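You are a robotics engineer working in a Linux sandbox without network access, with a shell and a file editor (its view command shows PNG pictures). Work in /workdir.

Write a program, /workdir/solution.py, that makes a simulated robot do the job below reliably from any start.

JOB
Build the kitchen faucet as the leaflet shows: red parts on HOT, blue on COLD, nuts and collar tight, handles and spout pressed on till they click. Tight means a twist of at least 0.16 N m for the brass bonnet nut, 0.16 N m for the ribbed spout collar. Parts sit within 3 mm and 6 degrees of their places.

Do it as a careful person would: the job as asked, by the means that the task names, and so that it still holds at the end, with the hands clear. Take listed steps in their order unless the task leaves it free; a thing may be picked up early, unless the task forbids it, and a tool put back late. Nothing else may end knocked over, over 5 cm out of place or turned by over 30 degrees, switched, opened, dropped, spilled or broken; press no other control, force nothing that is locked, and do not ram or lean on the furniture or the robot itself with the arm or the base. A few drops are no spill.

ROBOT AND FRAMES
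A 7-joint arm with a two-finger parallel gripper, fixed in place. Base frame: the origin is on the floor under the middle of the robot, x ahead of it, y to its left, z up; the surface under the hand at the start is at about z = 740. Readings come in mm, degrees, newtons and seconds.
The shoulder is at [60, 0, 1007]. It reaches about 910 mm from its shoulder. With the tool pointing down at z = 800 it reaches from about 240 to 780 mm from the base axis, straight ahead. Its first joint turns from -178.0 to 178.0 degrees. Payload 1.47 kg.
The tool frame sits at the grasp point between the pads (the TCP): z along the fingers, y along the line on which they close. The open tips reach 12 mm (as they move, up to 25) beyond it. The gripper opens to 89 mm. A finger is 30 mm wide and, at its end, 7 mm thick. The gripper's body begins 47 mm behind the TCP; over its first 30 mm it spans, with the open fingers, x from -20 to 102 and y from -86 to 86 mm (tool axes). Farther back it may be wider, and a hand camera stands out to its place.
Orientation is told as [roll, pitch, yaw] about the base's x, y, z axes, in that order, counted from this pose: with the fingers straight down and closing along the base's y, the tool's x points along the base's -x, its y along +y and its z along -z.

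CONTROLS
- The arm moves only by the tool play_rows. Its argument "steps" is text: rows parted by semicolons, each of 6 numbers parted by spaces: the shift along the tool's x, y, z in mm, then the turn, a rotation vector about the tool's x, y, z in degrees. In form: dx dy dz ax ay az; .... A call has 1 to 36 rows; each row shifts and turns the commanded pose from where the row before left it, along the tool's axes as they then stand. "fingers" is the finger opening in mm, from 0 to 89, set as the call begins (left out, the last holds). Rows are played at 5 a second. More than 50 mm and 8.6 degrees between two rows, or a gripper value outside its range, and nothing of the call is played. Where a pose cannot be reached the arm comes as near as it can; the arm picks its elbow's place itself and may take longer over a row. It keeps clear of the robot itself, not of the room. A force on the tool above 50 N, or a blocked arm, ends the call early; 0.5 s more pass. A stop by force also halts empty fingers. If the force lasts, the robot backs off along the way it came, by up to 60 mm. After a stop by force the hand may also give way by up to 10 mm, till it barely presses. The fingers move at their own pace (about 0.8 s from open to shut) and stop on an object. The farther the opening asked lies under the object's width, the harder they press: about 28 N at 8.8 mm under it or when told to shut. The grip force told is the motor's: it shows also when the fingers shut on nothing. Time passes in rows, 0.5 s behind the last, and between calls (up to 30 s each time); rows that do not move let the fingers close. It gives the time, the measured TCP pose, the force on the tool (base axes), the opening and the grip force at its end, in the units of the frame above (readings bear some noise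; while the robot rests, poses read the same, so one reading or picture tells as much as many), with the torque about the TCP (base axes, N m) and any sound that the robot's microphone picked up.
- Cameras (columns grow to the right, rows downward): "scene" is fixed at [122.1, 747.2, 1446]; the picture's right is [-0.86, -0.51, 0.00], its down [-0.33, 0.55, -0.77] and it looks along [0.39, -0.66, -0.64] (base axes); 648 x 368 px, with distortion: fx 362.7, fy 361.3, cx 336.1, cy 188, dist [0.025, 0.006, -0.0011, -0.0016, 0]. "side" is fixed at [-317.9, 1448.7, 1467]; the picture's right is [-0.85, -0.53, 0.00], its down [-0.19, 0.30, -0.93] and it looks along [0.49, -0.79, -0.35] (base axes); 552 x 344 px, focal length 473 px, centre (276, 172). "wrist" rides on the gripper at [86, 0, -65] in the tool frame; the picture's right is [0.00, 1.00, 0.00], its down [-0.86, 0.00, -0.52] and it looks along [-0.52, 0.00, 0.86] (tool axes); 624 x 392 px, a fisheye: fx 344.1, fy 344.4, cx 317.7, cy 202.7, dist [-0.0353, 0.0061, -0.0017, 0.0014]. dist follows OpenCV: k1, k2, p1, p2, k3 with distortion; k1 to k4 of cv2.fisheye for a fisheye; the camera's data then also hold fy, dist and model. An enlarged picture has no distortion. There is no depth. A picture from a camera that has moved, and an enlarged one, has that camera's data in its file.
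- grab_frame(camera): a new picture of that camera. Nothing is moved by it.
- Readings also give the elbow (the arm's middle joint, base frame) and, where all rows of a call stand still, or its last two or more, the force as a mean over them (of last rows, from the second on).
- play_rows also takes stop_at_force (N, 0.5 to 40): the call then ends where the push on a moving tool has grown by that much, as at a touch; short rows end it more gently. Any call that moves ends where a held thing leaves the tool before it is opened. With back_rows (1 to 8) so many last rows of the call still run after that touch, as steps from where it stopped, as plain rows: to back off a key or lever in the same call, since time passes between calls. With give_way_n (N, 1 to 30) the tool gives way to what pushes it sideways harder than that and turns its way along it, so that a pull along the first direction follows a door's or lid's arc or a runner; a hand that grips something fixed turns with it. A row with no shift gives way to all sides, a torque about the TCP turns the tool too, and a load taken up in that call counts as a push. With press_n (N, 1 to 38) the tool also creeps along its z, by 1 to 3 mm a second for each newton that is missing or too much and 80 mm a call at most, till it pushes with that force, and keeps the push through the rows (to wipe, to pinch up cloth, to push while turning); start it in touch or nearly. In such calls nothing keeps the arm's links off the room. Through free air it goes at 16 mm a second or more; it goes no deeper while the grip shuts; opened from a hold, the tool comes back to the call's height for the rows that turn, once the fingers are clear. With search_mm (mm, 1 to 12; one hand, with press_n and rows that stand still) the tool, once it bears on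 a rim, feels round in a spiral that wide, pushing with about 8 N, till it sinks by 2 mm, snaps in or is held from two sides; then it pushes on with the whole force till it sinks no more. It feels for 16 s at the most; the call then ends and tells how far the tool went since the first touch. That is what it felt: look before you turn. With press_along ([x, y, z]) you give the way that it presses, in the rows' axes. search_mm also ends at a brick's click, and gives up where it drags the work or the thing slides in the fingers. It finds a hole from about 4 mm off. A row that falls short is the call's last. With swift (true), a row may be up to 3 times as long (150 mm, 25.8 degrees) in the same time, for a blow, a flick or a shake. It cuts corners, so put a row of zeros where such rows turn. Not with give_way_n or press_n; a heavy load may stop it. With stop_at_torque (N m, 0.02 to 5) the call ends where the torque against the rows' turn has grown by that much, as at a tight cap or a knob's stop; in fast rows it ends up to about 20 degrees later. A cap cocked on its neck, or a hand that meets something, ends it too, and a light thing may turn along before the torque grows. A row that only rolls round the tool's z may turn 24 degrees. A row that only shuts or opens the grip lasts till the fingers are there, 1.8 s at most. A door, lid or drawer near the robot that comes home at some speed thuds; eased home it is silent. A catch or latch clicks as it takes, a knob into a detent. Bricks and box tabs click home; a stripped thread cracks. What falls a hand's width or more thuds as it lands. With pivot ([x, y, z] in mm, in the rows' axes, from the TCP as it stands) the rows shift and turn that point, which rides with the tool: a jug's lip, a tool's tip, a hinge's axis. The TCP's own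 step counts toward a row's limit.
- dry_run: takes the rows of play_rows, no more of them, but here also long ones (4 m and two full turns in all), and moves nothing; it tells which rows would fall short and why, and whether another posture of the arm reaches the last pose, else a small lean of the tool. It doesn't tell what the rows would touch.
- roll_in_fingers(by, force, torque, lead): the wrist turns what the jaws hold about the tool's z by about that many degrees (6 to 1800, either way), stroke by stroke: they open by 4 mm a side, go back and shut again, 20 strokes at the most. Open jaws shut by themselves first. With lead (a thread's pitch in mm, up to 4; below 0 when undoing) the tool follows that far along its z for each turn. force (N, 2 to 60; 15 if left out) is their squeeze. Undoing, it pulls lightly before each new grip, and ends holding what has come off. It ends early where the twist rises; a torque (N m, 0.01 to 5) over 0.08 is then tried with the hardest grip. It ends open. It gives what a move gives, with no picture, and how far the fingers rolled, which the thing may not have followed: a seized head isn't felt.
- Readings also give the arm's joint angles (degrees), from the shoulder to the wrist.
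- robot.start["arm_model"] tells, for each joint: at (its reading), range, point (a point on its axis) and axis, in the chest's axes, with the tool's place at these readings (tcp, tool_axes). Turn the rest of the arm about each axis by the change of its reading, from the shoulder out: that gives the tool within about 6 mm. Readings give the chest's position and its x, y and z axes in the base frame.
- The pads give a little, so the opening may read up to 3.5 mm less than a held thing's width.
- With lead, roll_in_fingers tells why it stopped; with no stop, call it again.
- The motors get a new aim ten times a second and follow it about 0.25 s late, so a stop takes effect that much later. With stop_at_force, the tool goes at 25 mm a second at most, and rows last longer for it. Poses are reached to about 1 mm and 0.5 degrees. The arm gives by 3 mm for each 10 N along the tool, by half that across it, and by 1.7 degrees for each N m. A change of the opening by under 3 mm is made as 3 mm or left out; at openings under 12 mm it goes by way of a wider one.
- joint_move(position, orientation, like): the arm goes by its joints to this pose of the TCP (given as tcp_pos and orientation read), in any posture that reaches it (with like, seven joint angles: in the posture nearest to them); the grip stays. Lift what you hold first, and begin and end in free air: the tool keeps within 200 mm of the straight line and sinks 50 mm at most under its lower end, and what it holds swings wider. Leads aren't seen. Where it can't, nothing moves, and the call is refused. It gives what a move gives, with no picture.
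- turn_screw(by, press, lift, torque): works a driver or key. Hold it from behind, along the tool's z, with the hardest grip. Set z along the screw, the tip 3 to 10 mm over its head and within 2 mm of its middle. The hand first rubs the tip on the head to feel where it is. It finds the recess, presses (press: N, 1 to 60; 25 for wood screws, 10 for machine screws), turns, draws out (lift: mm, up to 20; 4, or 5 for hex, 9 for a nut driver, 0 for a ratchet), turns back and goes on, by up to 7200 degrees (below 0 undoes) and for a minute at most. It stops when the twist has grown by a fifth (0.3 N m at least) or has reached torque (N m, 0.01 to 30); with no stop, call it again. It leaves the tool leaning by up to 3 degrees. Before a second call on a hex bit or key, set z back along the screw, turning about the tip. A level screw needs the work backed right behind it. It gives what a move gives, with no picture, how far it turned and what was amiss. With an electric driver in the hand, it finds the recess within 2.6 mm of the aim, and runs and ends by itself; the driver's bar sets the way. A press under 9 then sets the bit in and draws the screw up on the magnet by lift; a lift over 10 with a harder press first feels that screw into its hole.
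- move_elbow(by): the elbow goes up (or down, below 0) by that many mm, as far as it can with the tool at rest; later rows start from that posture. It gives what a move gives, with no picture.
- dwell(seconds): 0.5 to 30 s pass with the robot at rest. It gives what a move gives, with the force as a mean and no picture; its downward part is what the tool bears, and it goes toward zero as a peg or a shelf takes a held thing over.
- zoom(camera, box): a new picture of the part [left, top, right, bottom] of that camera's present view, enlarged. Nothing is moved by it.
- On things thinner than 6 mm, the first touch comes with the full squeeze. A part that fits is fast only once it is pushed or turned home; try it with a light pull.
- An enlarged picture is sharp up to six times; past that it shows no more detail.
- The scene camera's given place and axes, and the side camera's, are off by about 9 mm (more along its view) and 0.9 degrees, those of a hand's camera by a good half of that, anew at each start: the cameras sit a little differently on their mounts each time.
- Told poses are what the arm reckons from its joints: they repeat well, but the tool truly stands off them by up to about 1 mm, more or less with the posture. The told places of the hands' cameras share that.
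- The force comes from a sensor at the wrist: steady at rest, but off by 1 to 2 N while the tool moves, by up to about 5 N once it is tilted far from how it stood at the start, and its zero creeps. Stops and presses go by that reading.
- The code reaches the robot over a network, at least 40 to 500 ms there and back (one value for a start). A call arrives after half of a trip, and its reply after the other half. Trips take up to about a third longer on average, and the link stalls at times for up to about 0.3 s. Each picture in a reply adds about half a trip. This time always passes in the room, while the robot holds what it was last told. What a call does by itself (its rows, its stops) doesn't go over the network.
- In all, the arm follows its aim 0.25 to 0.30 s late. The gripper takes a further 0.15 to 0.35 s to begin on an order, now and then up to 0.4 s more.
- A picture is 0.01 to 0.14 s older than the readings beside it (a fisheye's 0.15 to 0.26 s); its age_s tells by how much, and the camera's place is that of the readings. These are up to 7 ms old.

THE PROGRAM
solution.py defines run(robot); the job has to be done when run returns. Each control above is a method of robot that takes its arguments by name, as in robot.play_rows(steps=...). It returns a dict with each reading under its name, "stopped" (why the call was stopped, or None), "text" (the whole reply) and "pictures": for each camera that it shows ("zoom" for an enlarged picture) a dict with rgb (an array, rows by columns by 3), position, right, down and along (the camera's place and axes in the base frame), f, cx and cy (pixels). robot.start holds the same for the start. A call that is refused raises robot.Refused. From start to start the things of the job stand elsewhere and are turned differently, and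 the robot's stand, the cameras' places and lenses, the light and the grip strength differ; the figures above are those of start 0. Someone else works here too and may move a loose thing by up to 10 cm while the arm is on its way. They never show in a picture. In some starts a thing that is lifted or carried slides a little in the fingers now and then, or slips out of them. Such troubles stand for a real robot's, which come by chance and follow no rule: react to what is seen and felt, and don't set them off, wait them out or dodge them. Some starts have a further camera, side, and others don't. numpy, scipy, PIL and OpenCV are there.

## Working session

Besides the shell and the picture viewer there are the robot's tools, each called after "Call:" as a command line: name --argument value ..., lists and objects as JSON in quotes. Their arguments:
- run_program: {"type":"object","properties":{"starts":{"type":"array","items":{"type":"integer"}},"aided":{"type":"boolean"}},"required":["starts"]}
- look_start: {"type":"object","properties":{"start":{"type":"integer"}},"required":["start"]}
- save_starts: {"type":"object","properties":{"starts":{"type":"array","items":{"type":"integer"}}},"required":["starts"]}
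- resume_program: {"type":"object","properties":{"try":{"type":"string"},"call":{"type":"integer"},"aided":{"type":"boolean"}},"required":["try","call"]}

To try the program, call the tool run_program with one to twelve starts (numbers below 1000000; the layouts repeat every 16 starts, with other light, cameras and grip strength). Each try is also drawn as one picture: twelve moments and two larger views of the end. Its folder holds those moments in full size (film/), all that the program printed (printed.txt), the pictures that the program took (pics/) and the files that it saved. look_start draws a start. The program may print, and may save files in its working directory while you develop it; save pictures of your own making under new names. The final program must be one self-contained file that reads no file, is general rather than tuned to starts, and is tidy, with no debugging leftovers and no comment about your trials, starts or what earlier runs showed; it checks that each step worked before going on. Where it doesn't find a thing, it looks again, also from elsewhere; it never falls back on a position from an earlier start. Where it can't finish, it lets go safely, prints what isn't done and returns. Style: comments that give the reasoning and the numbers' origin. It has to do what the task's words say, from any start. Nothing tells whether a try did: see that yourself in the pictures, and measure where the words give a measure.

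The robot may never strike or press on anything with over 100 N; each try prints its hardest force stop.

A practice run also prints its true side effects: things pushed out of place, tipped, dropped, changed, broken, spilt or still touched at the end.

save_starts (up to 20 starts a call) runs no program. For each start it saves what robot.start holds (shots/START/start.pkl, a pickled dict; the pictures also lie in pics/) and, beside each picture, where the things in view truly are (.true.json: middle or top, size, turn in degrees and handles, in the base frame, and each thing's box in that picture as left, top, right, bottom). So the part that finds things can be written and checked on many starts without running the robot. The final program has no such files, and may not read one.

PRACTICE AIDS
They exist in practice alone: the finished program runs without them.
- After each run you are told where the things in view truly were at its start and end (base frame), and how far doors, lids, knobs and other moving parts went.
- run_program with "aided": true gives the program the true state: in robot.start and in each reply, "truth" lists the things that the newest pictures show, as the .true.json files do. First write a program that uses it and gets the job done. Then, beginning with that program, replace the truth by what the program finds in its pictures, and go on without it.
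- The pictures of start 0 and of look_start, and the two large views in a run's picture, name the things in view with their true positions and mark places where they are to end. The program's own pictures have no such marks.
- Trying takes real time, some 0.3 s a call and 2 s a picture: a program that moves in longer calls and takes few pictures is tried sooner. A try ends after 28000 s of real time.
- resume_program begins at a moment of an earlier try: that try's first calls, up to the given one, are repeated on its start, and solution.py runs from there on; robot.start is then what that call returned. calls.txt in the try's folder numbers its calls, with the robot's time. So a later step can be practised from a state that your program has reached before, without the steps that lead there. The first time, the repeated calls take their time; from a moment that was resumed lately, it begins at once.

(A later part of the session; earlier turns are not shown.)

```bash
cd /workdir && cat dev/src/60_bench.py dev/src/70_grips.py
```

```text
# ---------------------------------------------------------------- knowing the bench

LOOSE_KINDS = ('plate', 'cartridge', 'nut', 'collar', 'bell', 'handle')


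class Bench:
    """What stands where, and the looking that finds it out."""

    def __init__(self, robot):
        self.arm = Arm(robot, self.solids)
        self.things = []
        self.level = NOMINAL_BENCH
        self.deck = self.hot_side = None
        self.mapped = False

    def blocks(self, without=()):
        held = self.arm.load and self.arm.load[0]
        blocks = [] if self.deck is None else placed(self.deck.frame, NEXT_WORKPLACE)
        return blocks + [b for thing in self.things for b in thing.blocks if thing is not held and thing not in without]

    def solids(self, without=()):
        # Until the tall things are mapped, all is taken to be as tall as the leaflet. After
        # that the bench is set 6 mm low, so that tips meant to be near it do not count as a hit.
        top = self.level + (-6 if self.mapped else SHAPES['leaflet'].height)
        return Solids(self.blocks(without) + [block((0, 0, top - 500), (3000, 3000, 500))])

    def go_to_see(self, target, distances, cost, blocks=()):
        """Moves the camera to where it sees a point; False if there is no such place."""
        try:
            self.arm.travel(self.arm.viewpoint(target, distances, cost, blocks), 89)
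        except Unreachable:
            return False
        return True

    def look_at(self, thing, frame, margin):
        """An enlarged picture of a thing; of the long plate only the part near the hand."""
        points = carry(frame, thing.shape.skin)
        near = length((points - self.arm.pose[:3, 3])[:, :2]) < 95
        if thing.kind == 'plate' and near.mean() > 0.4 and self.arm.pose[2, 3] < frame[2, 3] + 150:
            points = points[near]
        return self.arm.look(points + lattice((-margin, margin), (-margin, margin))[:, None])

    def find_deck(self):
        """Sweeps round the robot from high up until the deck shows."""
        arm = self.arm
        here = arm.polar(arm.pose)[1]
        arm.straight(pose(arm.from_polar([400, here, 1130, 0, 0, 0])[0, :3, 3], arm.pose[:3, :3]))
        arm.take_posture(arm.from_polar([400, here, 1130, 0, 22, 0])[0])
        for reach, pitch, first in ((400, 22, 0), (430, 36, 20), (340, 5, 0)):
            for azimuth in first + np.array([0, 40, -40, 80, -80]):
                arm.travel(arm.from_polar([reach, azimuth, 1130, 0, pitch, 0])[0], 89)
                score, frame, side = spot_deck(arm.look())
                if score > 0.35 and self.calibrate(frame):
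                    self.hot_side = side
                    return
        raise Trouble('the deck was not found')

    def calibrate(self, frame):
        """Fits the deck's pose and the camera's mount together, from views turned and tilted against each other."""
        arm, shape, views, whole = self.arm, SHAPES['deck'], [], []
        mount, leeway = np.zeros(6), (20, 20, 20, 0, 0, 5)
        for wanted_heading, wanted_pitch in ((0, 30), (0, 0), (60, 45), (120, 15), (0, 60), (-60, 15), (-120, 0)):
            target = carry(frame, (-20, 0, 15))
            if not self.go_to_see(target, (300, 350, 400), lambda heading, pitch, back:
                                  0.5 * abs(heading - wanted_heading) + abs(pitch - wanted_pitch)):
                continue
            view = arm.look(carry(frame, lattice((-75, 30), (-140, 140), (0, 35))))
            views.append(view)
            # Each view is first matched by itself, since the mount's error may shift it by 15 mm.
            own, _ = search(shape, [view], turned(frame, spread(2, 1)),
                            lattice(spread(16, 2), spread(16, 2), spread(12, 4)), grain=2.5)
            own, _ = fit(shape, [view], own, (5, 5, 8, 1, 1, 2), reaches=(2.5, 1.5, 1))
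            if agreement(shape, [view], own, lattice())[0] < 0.35:
                views.pop()
                if not views:
                    return False
                continue
            view.matched = view.project(carry(own, shape.points))
            frame, mount = join_views(views, frame, mount)
            arm.mount = mount
            if len(views) % 2:
                whole.append(arm.look())
        if len(views) >= 4:
            frame, arm.mount = fit(shape, views, frame, leeway, reaches=(1.2, 0.8), mount=mount)
        if len(views) < 4 or agreement(shape, views, frame, lattice())[0] < 0.4:
            arm.mount = np.zeros(6)
            return False
        shifts = []
        for view in whole:
            view.set_mount(arm.mount)
            own = match(Thing('deck'), frame, [view], (), 5)
            shifts.append(view.project(own[:3, 3]) - view.project(frame[:3, 3]))
        arm.lens_shift = np.median(shifts, 0)
        trace('lens', np.array(shifts).ravel())
        self.deck = Thing('deck', frame)
        self.things = [self.deck]
        self.level = frame[2, 3] - DECK_HEIGHT
        return True

    def calibrate_closely(self):
        """Refits the deck and the mount from just over the pipes.

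        From afar, a fifth of a degree in the arm's reckoning already puts them over 1 mm off.
        Seen with the hand turned different ways, a pipe is found relative to the fingers' axis.
        """
        arm, frame, shape, views = self.arm, self.deck.frame, self.deck.shape, []
        for side, heading, pitch, height in ((1, -120, 0, 45), (1, 0, 0, 35), (1, 120, 0, 45), (0, 90, 0, 90), (0, 0, 30, 40),
                                             (0, 0, -25, 50), (-1, 120, 0, 45), (-1, 0, 0, 35), (-1, -120, 0, 45)):
            top = carry(frame, (0, side * VALVE_SPACING, MIDDLE_TOP))
            axes = tool_axes(bearing(top - arm.kinematics.shoulder) + heading, pitch)
            goal = pose(top - height * axes[:, 2], axes)
            if arm.clearance([goal], 89, self.solids())[0] > 6:
                arm.travel(goal, 89)
                views.append(arm.look(carry(frame, lattice((-60, 20), side * VALVE_SPACING + np.array((-25, 25)), (0, 35)))))
        blocks = self.blocks([self.deck])
        better, _ = search(shape, views, [frame], lattice(spread(4, 0.5), spread(4, 0.5), spread(2, 1)), blocks)
        better, mount = fit(shape, views, better, (3, 3, 1, 0, 0, 1), blocks, (1.5, 0.9, 0.6, 0.4), mount=arm.mount)
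        trace('close calibration', len(views), (better - frame)[:3, 3], mount - arm.mount, mount, agreement(shape, views, better, lattice(), blocks, 0.4))
        if len(views) < 4 or agreement(shape, views, better, lattice(), blocks)[0] < 0.3:
            return
        arm.mount, self.level = mount, better[2, 3] - DECK_HEIGHT
        for thing in self.things:       # all was seen from afar, with much the same error
            if thing.frame is not None:
                thing.frame = better @ inverse(frame) @ thing.frame

    def tour(self, stations, distances=(390, 440, 500, 560)):
        """Whole pictures of some spots (x, y), each from a given lean and side; all in the deck's frame."""
        views = []
        for x, y, lean, side in stations:
            target = carry(self.deck.frame, (x, y, -DECK_HEIGHT))
            way = self.deck.frame[:3, :3] @ turn('z', side) @ turn('y', lean) @ UP
            if self.go_to_see(target, distances, seen_from(way)):
                views.append(self.arm.look())
        return views

    def survey(self, parts):
        """Maps the fixtures, then the loose parts."""
        leaflet, holder, spout = Thing('leaflet'), Thing('holder'), next(p for p in parts if p.kind == 'spout')
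        self.things += [leaflet, holder] + parts
        views = []
        for stations in TOURS:
            views += self.tour(stations)
            self.identify([thing for thing in (leaflet, holder) if thing.frame is None], views)
            if holder.frame is not None and spout.frame is None:
                self.find_spout(spout, holder, views)
            self.mapped = all(thing.frame is not None for thing in (leaflet, holder, spout))
            self.identify([part for part in parts if part.frame is None and part is not spout], views)
            if all(thing.frame is not None for thing in self.things):
                return
        raise Trouble('not found: ' + ', '.join(str(thing) for thing in self.things if thing.frame is None))

    def loose(self):
        """The parts that stand on the bench at known places."""
        held = self.arm.load and self.arm.load[0]
        return [thing for thing in self.things if thing.kind in LOOSE_KINDS and thing.frame is not None
                and not thing.mounted and thing is not held]

    def lose(self, thing):
        thing.frame, thing.last_seen, thing.mounted = None, thing.middle, False

    def take_stock(self, views, things):
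        """Strikes off the map those things whose places the pictures show empty."""
        for thing in things:
            blocks = self.blocks([thing])
            clear = [view for view in views if length(view.eye - thing.middle) < 450 and
                     len(view.edges(thing.shape, thing.frame, blocks)[0]) > 0.6 * len(thing.shape.points)]
            if clear and merit(thing, match(thing, thing.frame, clear, blocks, 3), clear, blocks) < 0.7:
                trace('gone', thing)
                self.lose(thing)

    def seek(self):
        """Looks for the things that were moved or dropped: round where they were last, then all over."""
        views = []
        for stations, distances in self.search_plan():
            views += self.tour(stations, distances)
            self.take_stock(views, self.loose())
            self.identify([thing for thing in self.things if thing.frame is None], views)
            if all(thing.frame is not None for thing in self.things):
                return
        raise Trouble('not found: ' + ', '.join(str(thing) for thing in self.things if thing.frame is None))

    def search_plan(self):
        places = [carry(inverse(self.deck.frame), thing.last_seen)[:2] for thing in self.things if thing.frame is None]
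        for x, y in places:
            yield ((x, y, 0, 0), (x, y, 35, 180)), (300, 350, 400, 460)
            yield ((x, y, 30, 90), (x, y, 30, 270)), (300, 350, 400, 460)
        for stations in TOURS:
            yield stations, (390, 440, 500, 560)

    def chart(self, views):
        return Chart(shifted(self.deck.frame, -DECK_HEIGHT * UP), 360, 540, views, self.blocks())

    def identify(self, wanted, views):
        """Gives each wanted thing the best match in the pictures that no other thing explains.

        Where no match is good enough, the likely ones get a close look.
        """
        chart, blocks, matches = self.chart(views), self.blocks(), []
        for thing in {str(thing): thing for thing in wanted}.values():
            for frame in self.candidates(thing, chart):
                if not self.taken(thing, frame):
                    frame = match(thing, frame, views, blocks, 40 if thing.kind == 'leaflet' else 4)
                    matches.append((merit(thing, frame, views, blocks), str(thing), frame))
        for score, name, frame in sorted(matches, key=lambda item: -item[0]):
            thing = next((thing for thing in wanted if str(thing) == name and thing.frame is None), None)
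            if thing is None or score < 0.6 or self.taken(thing, frame):
                continue
            if score < 1 and thing.kind in LOOSE_KINDS:
                frame, score = self.check_closely(thing, frame)
            if score > 1:
                thing.frame = frame

    def check_closely(self, thing, frame):
        """Matches a thing in an enlarged picture from above. Returns its pose and the match's merit."""
        blocks = self.blocks()
        if not self.go_to_see(carry(frame, thing.shape.middle), (300, 350, 400, 460), seen_from(UP), blocks):
            return frame, 0.0
        views = [self.look_at(thing, frame, 10)]
        frame = match(thing, frame, views, blocks, 6)
        trace('checked', thing, views[0].number, frame[:2, 3], round(merit(thing, frame, views, blocks), 2))
        return frame, merit(thing, frame, views, blocks)

    def candidates(self, thing, chart):
        if thing.colour:
            return chart.by_colour(thing.colour, round(thing.shape.paint[0, 2]), 5)
        if thing.kind == 'leaflet':     # it faces the worker, as the deck's labels do
            behind = inverse(self.deck.frame)
            return [frame for frame in chart.by_edges(thing.shape, 30, spread(40, 1.25)) if (behind @ frame)[0, 3] > 0][:8]
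        if thing.kind == 'holder':      # it is screwed to the bench, square to the deck
            return chart.by_edges(thing.shape, 4, (0, 90, 180, 270))
        return chart.by_edges(thing.shape, 5)

    def taken(self, thing, frame):
        """Whether the thing would cut into a known one there."""
        return Solids(self.blocks([thing])).distance(carry(frame, thing.shape.skin)).min() < -2

    def find_spout(self, spout, holder, views):
        """It stands in the holder's hole, free to swivel, and leans toward its mouth."""
        blocks = self.blocks([holder])
        frames = [frame @ pose(axes=turn('y', 2)) for frame in turned(holder.frame, np.arange(0, 360, 2))]
        frame, _ = search(spout.shape, views, frames, lattice(), blocks, 2.5)
        frame, _ = fit(spout.shape, views, frame, (0.5, 0.5, 0.5, 0.3, 0.3, 4), blocks, (3, 2, 1))
        if merit(spout, frame, views, blocks) > 1:
            spout.frame = frame


def join_views(views, frame, mount):
    """The deck's pose and the mount that best explain where each view shows the deck."""
    points = SHAPES['deck'].points

    def misses(values):
        now = carry(frame @ upright(*values[:4]), points[::8])
        for view in views:
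            view.set_mount(values[4:])
        return np.concatenate([values[4:] / MOUNT_LEEWAY] + [(view.project(now) - view.matched[::8]).ravel() for view in views])

    values = least_squares(misses, np.r_[np.zeros(4), mount], loss='soft_l1', f_scale=2).x
    misses(values)
    return frame @ upright(*values[:4]), values[4:]


# Stations for Bench.tour. The first tour looks down all round the deck and under its front
# edge; the others are for what that one missed, from other places and sides.
TOURS = (((-140, 280, 0, 0), (-80, 0, 30, 180), (-140, -280, 0, 0), (130, -330, 0, 0), (130, 0, 0, 0), (130, 300, 0, 0)),
         ((0, 250, 30, 120), (-80, 100, 40, 150), (-80, -100, 40, 210), (0, -220, 30, 240), (100, -100, 20, 270), (100, 100, 20, 90)),
         ((250, 420, 15, 180), (-220, 420, 0, 0), (-230, 0, 0, 0), (-220, -420, 0, 0), (250, -420, 15, 180), (0, 0, 55, 180)))


# ---------------------------------------------------------------- choosing a grip

class Grip:
    """One way to take a thing. hold: the tool's pose in the thing's frame."""

    def __init__(self, cost, width, point, heading, pitch, aside=0.0, spare=14.0, depth=None):
        """point: where the pads' lowest corner is to be; aside: how far off their middle the thing is held.

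        With a depth, the point instead lies between the pads, that far behind their tips.
        """
        self.pitch, self.width, self.opening = pitch, width, width + spare
        # Fingers straight down slip least; a narrow opening or the pad's edge leave less room for error.
        self.cost = cost + abs(pitch) + 2 * abs(aside) + 2 * max(0, 14 - spare)
        sine, axes = math.sin(math.radians(pitch)), tool_axes(heading, pitch)
        if depth is None:
            # A tilted pad meets the thing near its low corner, so that as much of it as can be bears.
            across, depth = -10.5 * math.sin(math.radians(2 * pitch)), 0
            point = point + (15 * abs(sine) + across * sine) * UP + aside * turn('z', heading)[:, 0]
        else:
            across = -aside
        self.hold = pose(point - axes @ (across, 0, tip_reach(width) - depth), axes)
        self.back = turn('z', heading)[:, 0] * (1 if pitch < 0 else -1)
        self.way = self.reach = None        # the way out to free air, and its length


PITCHES = (0, 10, -10, 20, -20, 30, -30, 40, -40, 50, 60)
ALL_ROUND = range(0, 360, 15)


def family(cost, width, point, headings, asides=(0,), pitches=PITCHES, spares=(14, 8), depth=None):
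    return [Grip(cost, width, point, *rest, depth) for rest in itertools.product(headings, pitches, asides, spares)]


@functools.cache
def grips_for(kind):
    """Deep grips cost least, since a thing may slide down between the pads by 15 mm and more."""
    if kind == 'plate':
        return [grip for x in spread(30, 15) for grip in family(0.5 * abs(x), 56, (x, 0, 1.5), (0, 180), pitches=PITCHES[:5])]
    if kind == 'spout':
        # Best from above, so deep that the palm is 4 mm over the bend: the pads slide at about
        # 25 N, and then the palm pushes on. Else at the root of the bend, or from aside by the stem.
        return (family(0, 18, (4, 0, SPOUT_STEM - 18), (0, 180), pitches=(0,), spares=(24,))
                + family(30, 18, (4, 0, SPOUT_STEM), (0, 180), pitches=PITCHES[1:7], spares=(24,))
                + family(0, 18, (0, 0, 100), ALL_ROUND, (7,), (45, 60, 75), (24,)))
    if kind == 'cartridge':     # by its neck; all below that goes into the pipe
        return family(0, 16, (0, 0, 29), ALL_ROUND, spread(10, 5))
    if kind == 'nut':           # by its flats, or less well a little askew
        flats = np.arange(0, 360, 60)
        return (family(0, 34, (0, 0, 1.5), flats, spread(10, 5))
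                + family(30, 35.5, (0, 0, 1.5), np.r_[flats - 12, flats + 12], spread(10, 5), spares=(11,)))
    if kind == 'handle':        # with two knobs on the two edges of each pad, else by the ends of two knobs
        between, along = np.arange(45, 360, 90), np.arange(0, 360, 90)
        return (family(0, 45, HANDLE_HUB, between, pitches=PITCHES[:5], depth=17)
                + family(20, 45, HANDLE_HUB, between, pitches=PITCHES[:1], depth=7)
                + family(20, 45, HANDLE_HUB, between, pitches=PITCHES[1:3], depth=10)
                + family(20, 58, HANDLE_HUB, along, spread(5, 5), depth=15)
                + family(45, 58, HANDLE_HUB, along, spread(5, 5), depth=7)
                + family(45, 58, HANDLE_HUB, np.r_[along - 12, along + 12], spread(5, 5), depth=15)
                + family(70, 58, HANDLE_HUB, np.r_[along - 12, along + 12], spread(5, 5), PITCHES[:5], depth=7))
    width = {'collar': 38, 'bell': 49}[kind]
    return (family(0, width, (0, 0, 2.5), ALL_ROUND, spread(10, 5))
            + family(30, width, (0, 0, 16), ALL_ROUND, spread(10, 5), spares=(8,)))


def hook_for(heading, pitch):
    """The shut fingers, leaning, with their low corner 7 mm deep in the plate's middle hole.

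    At that depth the corner is about 16 by 14 mm across, in a hole of 29 mm.
    """
    hook, axes = Grip(0, 0, (0, 0, 0), heading, pitch, spare=0), tool_axes(heading, pitch)
    middle = 7 / math.tan(math.radians(2 * pitch))      # of that section, from the corner
    hook.hold = pose(5 * UP - middle * turn('z', heading)[:, 0] - axes @ (-15, 0, tip_reach(0)), axes)
    return hook
```

```bash
cd /workdir && cat dev/src/80_hand.py
```

```text
# ---------------------------------------------------------------- taking and setting down

SAFE_HEIGHT = 80.0      # over the bench; the tallest loose part is 62 mm high
SPOUT_LIFT = 75.0       # its spigot is 37 mm long
SQUEEZE = 12.0          # mm under a thing's width; 8.8 already give the full 28 N


class Hand(Bench):
    """Takes things up, sets them down and makes room for that."""

    def __init__(self, robot):
        super().__init__(robot)
        self.opening = 89.0     # to which the fingers open when they let go
        self.reserved = []      # blocks over parts of the bench that are to stay free

    def choose_grip(self, thing, seats=(), without=()):
        """The cheapest grip that has room where the thing stands and at one of the seats; else None."""
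        arm, solids, best = self.arm, self.solids([thing, *without]), (np.inf, None)
        for grip in sorted(grips_for(thing.kind), key=lambda grip: grip.cost):
            if grip.cost >= best[0]:
                break
            tool = thing.frame @ grip.hold
            room = arm.room([tool], grip.opening, solids)[0]
            if room < 1.5 or lowest_point(tool, grip.width) < self.level + 1:
                continue
            room = min(room, arm.room([tool], grip.width, solids)[0])
            cost = grip.cost + arm.strain(tool) + 0.03 * abs(arm.polar(tool)[3])
            if cost + 6 * max(0, 6 - room) >= best[0] or not arm.kinematics.solve([tool])[1][0]:
                continue
            room = min(room, self.way_out(thing, grip, solids))
            cost += 6 * max(0, 6 - room)
            if room > 1.5 and cost < best[0]:
                eye = carry(shifted(tool, grip.reach * grip.way), CAMERA_PLACE)
                cost += 20 * solids.hide(carry(thing.frame, thing.shape.points), eye).mean()
                cost += min([self.seat_cost(grip.hold, grip.opening, seat, solids) for seat in seats] or [0])
                if cost < best[0]:
                    best = cost, grip
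        trace('grip', thing, round(best[0], 1), best[1] and (best[1].pitch, best[1].width, best[1].opening, best[1].cost))
        return best[1]

    def way_out(self, thing, grip, solids):
        """Picks the straight way between the grip and free air. Returns the room along it."""
        arm, tool, best = self.arm, thing.frame @ grip.hold, -np.inf
        if thing.kind == 'spout':
            # It leaves its hole along its stem. From aside, the hand has to come in under its bend.
            lift = SPOUT_LIFT * thing.frame[:3, 2]
            grip.way, grip.reach = (unit(lift), SPOUT_LIFT) if grip.pitch < 45 else (-tool[:3, 2], 60.0)
            frames = [shifted(tool, share * grip.reach * grip.way) for share in np.linspace(0, 1, 5)]
            room = arm.clearance(frames + [shifted(tool, lift)], grip.opening, solids).min()
            return room if grip.pitch < 45 else min(room, arm.room(frames, grip.opening, Solids(thing.blocks)).min())
        for lean in np.radians(sorted({0, abs(grip.pitch), 25, 45})):
            way = math.cos(lean) * UP + math.sin(lean) * thing.frame[:3, :3] @ grip.back
            frames = [shifted(tool, share * SAFE_HEIGHT / way[2] * way) for share in np.linspace(0, 1, 9)]
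            # The thing may stand in touch with something, but must not be drawn into it.
            gaps = [solids.distance(carry(frame @ inverse(grip.hold), thing.shape.skin)).min() for frame in frames]
            room = min(arm.clearance(frames, grip.opening, solids).min(), min(gaps[1:]) + max(0, 3 - gaps[0]))
            if room > best + 0.5:
                best, grip.way, grip.reach = room, way, SAFE_HEIGHT / way[2]
            if room > 5:
                break
        return best

    def seat_cost(self, hold, opening, seat, solids):
        """What it costs to bring a thing down onto a seat with this hold; inf if it cannot be done."""
        arm, tool = self.arm, seat @ hold
        room = arm.room([tool], opening, solids)[0]
        if room > 1 and arm.strain(tool) < 15:
            room = min(room, arm.clearance([shifted(tool, z * UP) for z in (0, 30, 75)], opening, solids).min())
            if room > 1:
                return arm.strain(tool) + 0.05 * abs(arm.polar(tool)[3]) + 3 * max(0, 4 - room)
        return np.inf

    def best_seat(self, seats):
        """The seat that suits the thing as it is held now."""
        hold, solids = inverse(self.arm.load[1]), self.solids()
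        costs = [self.seat_cost(hold, self.opening, seat, solids) for seat in seats]
        if np.isinf(min(costs)):
            raise Unreachable(f'no room to set the {self.arm.load[0]} down')
        return seats[int(np.argmin(costs))]

    def still_there(self, thing):
        """Refits a standing thing in a close picture. It may have been moved since it was seen."""
        view, blocks = self.look_at(thing, thing.frame, 8), self.blocks([thing])
        if len(view.edges(thing.shape, thing.frame, blocks)[0]) < 0.3 * len(thing.shape.points):
            trace('hidden', thing)
            return True                 # hidden from here; the grip will tell
        if thing.kind == 'spout':
            frame = match_spout(thing.frame, [view], blocks)
        else:
            frame = match(thing, thing.frame, [view], blocks, 5)
        trace('close', thing, view.number, round(merit(thing, frame, [view], blocks), 2), (inverse(thing.frame) @ frame)[:3, 3], round(apart(thing.frame, frame)[1], 1))
        if merit(thing, frame, [view], blocks) < 0.8:
            return False
        thing.frame = frame
        return True

    def approach(self, thing, choose):
        """Goes over the thing, and makes sure that it and its neighbours are where the map has them."""
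        arm = self.arm
        for _ in range(6):
            grip, expected = choose(), thing.frame
            if grip is None:
                raise Unreachable(f'no grip for the {thing}')
            self.way_out(thing, grip, self.solids([thing]))
            arm.travel(shifted(thing.frame @ grip.hold, grip.reach * grip.way), grip.opening)
            near = [other for other in self.loose() if other is not thing and length(other.middle - thing.middle) < 200]
            if near:
                self.take_stock([arm.look()], near)
            if not self.still_there(thing):
                self.lose(thing)
            if any(other.frame is None for other in self.things):
                self.seek()
            elif np.all(np.array(apart(expected, thing.frame)) < (2, 5)):
                return grip
        raise Trouble(f'the {thing} does not keep its place')

    def reach_in(self, thing, grip):
        """From over the thing down into the grip's pose, stopping at any touch.

        Someone may move the thing at the last moment, and a light part tips over before a touch
        is felt. So it is looked at once more, just before the tips pass its top.
        """
        arm, tool = self.arm, thing.frame @ grip.hold
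        free = shifted(tool, grip.reach * grip.way)
        arm.settle(free, within=1.0)
        over = (carry(thing.frame, thing.shape.skin)[:, 2].max() + 5 - lowest_point(tool, grip.opening)) / max(grip.way[2], 0.1)
        if over < grip.reach and not thing.mounted:
            expected = thing.frame
            if arm.straight(shifted(tool, over * grip.way), stop_at_force=LIGHT_TOUCH) or not self.still_there(thing) \
                    or length((thing.frame - expected)[:3, 3]) > 3:
                arm.straight(free)
                raise Trouble(f'the {thing} is not where it was')
            tool = shifted(tool, (thing.frame - expected)[:3, 3])
        if arm.straight(tool, stop_at_force=LIGHT_TOUCH) and apart(arm.pose, tool)[0] > 3:
            arm.straight(free)
            raise Trouble(f'the hand met something on its way to the {thing}')
        arm.settle(tool, within=0.8)

    def grasp(self, thing, grip):
        """From over the thing, reaches in and shuts the fingers on it."""
        arm = self.arm
        self.reach_in(thing, grip)
        arm.fingers(max(0, grip.width - SQUEEZE))
        gap = arm.gap
        if not -4.5 < gap - grip.width < 3:
            arm.fingers(grip.opening)
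            arm.straight(shifted(arm.pose, grip.reach * grip.way))
            raise Trouble(f'the fingers stopped at {gap} mm, which is not the {thing}')
        # The pads have drawn it to their middle.
        planned, hold = inverse(grip.hold), inverse(arm.pose) @ thing.frame
        arm.load = thing, pose((hold[0, 3], planned[1, 3], hold[2, 3]), planned[:3, :3])
        self.opening = grip.opening

    def take(self, thing, seats=()):
        """Lifts a thing into free air with a grip that suits one of the seats."""
        arm = self.arm
        grip = self.approach(thing, lambda: self.choose_grip(thing, seats))
        self.grasp(thing, grip)
        start, tare = arm.pose, arm.force
        free = shifted(start, SPOUT_LIFT * thing.frame[:3, 2] if thing.kind == 'spout' else grip.reach * grip.way)
        for _ in range(6):
            if not arm.straight(free, stop_at_force=10):
                break
            # A jolt in the fingers ends a lift too. A side load pries the spout fast in its hole; it is eased.
            load = arm.force - tare
            trace('lift stopped', load)
            if length(load) > 25:
                break
            ease = 0.25 * load * (1, 1, 0) * (length(load[:2]) > 2)
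            arm.straight(shifted(arm.pose, ease))
            free = shifted(free, ease)
        if apart(arm.pose, free)[0] > 10:
            problem = 'did not come up'
        elif self.measure_load() > 8 and thing.kind != 'spout' and not thing.mounted:
            problem = 'slid in the fingers'
        else:
            return
        arm.straight(shifted(thing.frame @ inverse(arm.load[1]), 4 * UP), stop_at_force=LIGHT_TOUCH)
        arm.push(arm.pose, 3, arm.pose[2, 3] - 8)
        self.let_go(thing.frame)
        raise Trouble(f'the {thing} {problem}')

    def measure_load(self):
        """Fits the held thing's pose in the fingers, where it may have slid. Returns how far it had.

        Between flat pads it can only slide along them and swivel about the line on which they close.
        """
        arm = self.arm
        thing, hold = arm.load
        view = self.look_at(thing, arm.pose @ hold, 10)
        tool, blocks, shape = view.tool, self.blocks(), thing.shape
        pads = tool @ pose((0, 0, tip_reach(arm.gap) - 10))
        swivelled = [pads @ pose(axes=turn('y', angle)) @ inverse(pads) @ tool @ hold for angle in spread(30, 3)]
        slides = lattice(spread(6, 1), (0,), np.arange(-6, 20, 1.0)) @ tool[:3, :3].T
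        found = []
        for start, bonus in ((tool @ hold, 1.1), (search(shape, [view], swivelled, slides, blocks)[0], 1.0)):
            if shape.period in (60, 90):        # gripped askew, it may have turned toward its flats or knobs
                start = search(shape, [view], turned(start, spread(12, 2)), lattice(), blocks)[0]
            frame = fit(shape, [view], start, (2, 0.3, 2, 0, 2, 0), blocks, (1.5, 0.8, 0.5), pads)[0]
            found.append((bonus * agreement(shape, [view], frame, lattice(), blocks, 0.4)[0], frame))
        frame = max(found, key=lambda item: item[0])[1]
        trace_hold(thing, view, frame, tool @ hold, pads, found, merit(thing, frame, [view], blocks))
        if merit(thing, frame, [view], blocks) < 0.6:
            return 0.0                  # glare or the like; the touch will tell
        arm.load = thing, inverse(tool) @ frame
        ends = lattice(spread(100, 100) if thing.kind == 'plate' else (0,), (0,), (0, shape.height))
        return length(carry(frame, ends) - carry(tool @ hold, ends)).max()

    def hold_at(self, frame):
        """Brings the held thing's foot exactly to a pose near by."""
        arm = self.arm
        thing, hold = arm.load
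        ends = lattice((-VALVE_SPACING, VALVE_SPACING) if thing.kind == 'plate' else (0,))
        arm.straight(frame @ inverse(hold), stop_at_force=LIGHT_TOUCH)
        arm.settle(frame @ inverse(hold), carry(hold, ends))

    def bring_over(self, seats, rise):
        """Carries the held thing to `rise` over the best of the seats, and returns that seat."""
        arm = self.arm
        seat = self.best_seat(seats)
        arm.travel(shifted(seat, (rise + 15) * UP) @ inverse(arm.load[1]))
        for _ in range(4):
            if self.measure_load() > 2.5:
                seat = self.best_seat([seat] if len(seats) == 1 else seats)
                arm.travel(shifted(seat, (rise + 15) * UP) @ inverse(arm.load[1]))
            else:
                break
        self.hold_at(shifted(seat, rise * UP))
        return seat

    def let_go(self, frame, rise=SAFE_HEIGHT):
        """Opens and backs away; the thing is then taken to be at `frame`."""
        arm = self.arm
        arm.load[0].frame, arm.load = frame, None
        arm.fingers(self.opening)
        arm.withdraw(rise)

    def free_spots(self, thing):
        """Places on the bench with much room round them, where the hand gets at a thing from above."""
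        bench = shifted(self.deck.frame, -DECK_HEIGHT * UP)
        margin = 35 if thing.kind != 'plate' else 40
        points = carry(bench, lattice(np.arange(BENCH_FRONT + margin, 130, 15), np.arange(BENCH_END + 60, 380, 15)))
        solids = Solids(self.blocks([thing]) + self.reserved)
        # The hand is wider higher up, so tall things count from farther off.
        room = np.min([solids.each(points + z * UP).min(0) - extra for z, extra in ((10, 0), (70, 35), (130, 60))], 0)
        reach = length((points - self.arm.kinematics.shoulder)[:, :2])
        worth = np.minimum(room, 65) - 0.3 * np.maximum(0, np.abs(reach - 470) - 170) - 0.02 * length(points - self.arm.pose[:3, 3])
        spots = []
        for index in np.argsort(-worth):
            if room[index] > 35 and len(spots) < 3 and all(length(points[index] - spot) > 60 for spot in spots):
                spots.append(points[index])
        yaws = (90, 270) if thing.kind == 'plate' else range(0, 360, 45)
        return [pose(spot, bench[:3, :3] @ turn('z', yaw)) for spot in spots for yaw in yaws]

    def set_down(self):
        """Stands the held thing on a free spot of the bench."""
        arm = self.arm
        seat = self.bring_over(self.free_spots(arm.load[0]), 8)
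        arm.push(arm.pose, 3, arm.pose[2, 3] - 16)
        self.let_go(seat)

    def move_aside(self, thing):
        trace('moving aside', thing)
        self.take(thing, self.free_spots(thing))
        self.set_down()

    def make_room(self, thing, seats):
        """Sees to it that the thing can be taken with a grip that suits the seats."""
        for _ in range(4):
            if self.choose_grip(thing, seats):
                return
            if thing.kind == 'plate':
                self.draw_out(thing, seats)
            elif thing.kind != 'spout' and self.choose_grip(thing, self.free_spots(thing)):
                self.move_aside(thing)
            else:
                others = [other for other in self.loose() if other is not thing and self.choose_grip(other)]
                if not others:
                    break
                self.move_aside(min(others, key=lambda other: length(other.middle - thing.middle)))
        raise Trouble(f'there is no room to take the {thing}')

    # A plate that lies close along the deck leaves no room for the far finger. It is
    # drawn out first, with a corner of the shut fingertips hooked into its middle hole.

    def choose_hook(self, plate, shift, without=()):
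        """The hook with the most room all along the drag, or None; and that room."""
        arm, solids, best = self.arm, self.solids([plate, *without]), (1.5, None)
        for heading, pitch in itertools.product(spread(45, 15), (30, 40, 50)):
            hook = hook_for(yaw_of(self.deck.frame) - yaw_of(plate.frame) + heading, pitch)
            frames = [shifted(plate.frame @ hook.hold, share * shift) for share in np.linspace(0, 1, 5)]
            frames += [shifted(frames[-1], 40 * UP)]
            if arm.room(frames, 0, solids).min() > best[0]:
                room = min(8, arm.clearance(frames, 0, solids).min(), self.way_out(plate, hook, solids) + 2)
                room -= 0.02 * (abs(heading) + pitch - 30) + 0.1 * max(map(arm.strain, frames))
                best = max(best, (room, hook), key=lambda item: item[0])
        return best[1]

    def plan_drag(self, plate, seats):
        """The shift that frees the plate and disturbs the fewest parts, and those parts."""
        start, others = plate.frame, [thing for thing in self.loose() if thing is not plate]
        fixed, plans = self.solids([plate] + others), []
        outline_now = carry(start, plate.shape.skin) + 3 * UP
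        for x, y in itertools.product(range(-10, -131, -10), spread(80, 20)):
            shift = self.deck.frame[:3, :3] @ (x, y, 0)
            if carry(inverse(self.deck.frame), start[:3, 3] + shift)[0] < BENCH_FRONT + 45:
                continue
            swept = np.vstack([outline_now + share * shift for share in np.linspace(0, 1, 8)[1:]])

            def in_the_way(solids):
                return solids.distance(swept).min() < min(6, solids.distance(outline_now).min() - 0.5)

            if not in_the_way(fixed):
                hit = [thing for thing in others if in_the_way(Solids(thing.blocks))]
                plans.append((length(shift) + 200 * len(hit), shift, hit))
        try:
            for spare in (0, 1, 2):     # so many more of the nearest parts may have to make room for the hand
                for _, shift, hit in sorted(plans, key=lambda plan: plan[0]):
                    # The plate lags behind the hook by the play in its hole.
                    plate.frame = shifted(start, shift - 12 * unit(shift))
                    rest = sorted((thing for thing in others if thing not in hit), key=lambda thing: length(thing.middle - plate.middle))
                    hit = hit + rest[:spare]
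                    if self.choose_grip(plate, seats, hit):
                        plate.frame = start
                        if self.choose_hook(plate, shift, hit):
                            return shift, hit
        finally:
            plate.frame = start
        raise Trouble('the plate cannot be drawn out')

    def draw_out(self, plate, seats):
        arm = self.arm
        shift, in_the_way = self.plan_drag(plate, seats)
        trace('drag', shift, [str(t) for t in in_the_way])
        self.reserved = [b for share in (0, 0.5, 1) for b in placed(shifted(plate.frame, share * shift), plate.shape.blocks)]
        for thing in in_the_way:
            self.move_aside(thing)
        self.reserved, planned_from = [], plate.frame
        hook = self.approach(plate, lambda: self.choose_hook(plate, shift))
        if in_the_way and self.plan_drag(plate, seats)[1] or apart(planned_from, plate.frame)[0] > 5:
            return                      # things stand otherwise by now; it is planned anew
        self.reach_in(plate, hook)
        before = arm.pose
        arm.straight(shifted(before, shift), step=5, stop_at_force=10)
        went = (arm.pose - before)[:3, 3] * (1, 1, 0)
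        arm.straight(shifted(arm.pose, -2 * unit(went)))
        plate.frame = shifted(plate.frame, went - min(6, length(went)) * unit(went))
        arm.straight(shifted(arm.pose, 20 * unit(UP - arm.pose[:3, 2])))
        arm.withdraw(SAFE_HEIGHT)
        views, blocks = [arm.look()], self.blocks([plate])
        frame, _ = search(plate.shape, views, turned(plate.frame, spread(20, 1)), lattice(spread(8, 2), spread(8, 2)), blocks, 2)
        frame = match(plate, frame, views, blocks)
        trace('dragged', round(merit(plate, frame, views, blocks), 2), (frame - plate.frame)[:3, 3], apart(frame, plate.frame))
        if merit(plate, frame, views, blocks) > 0.8:
            plate.frame = frame
        else:
            self.lose(plate)
            self.seek()
```

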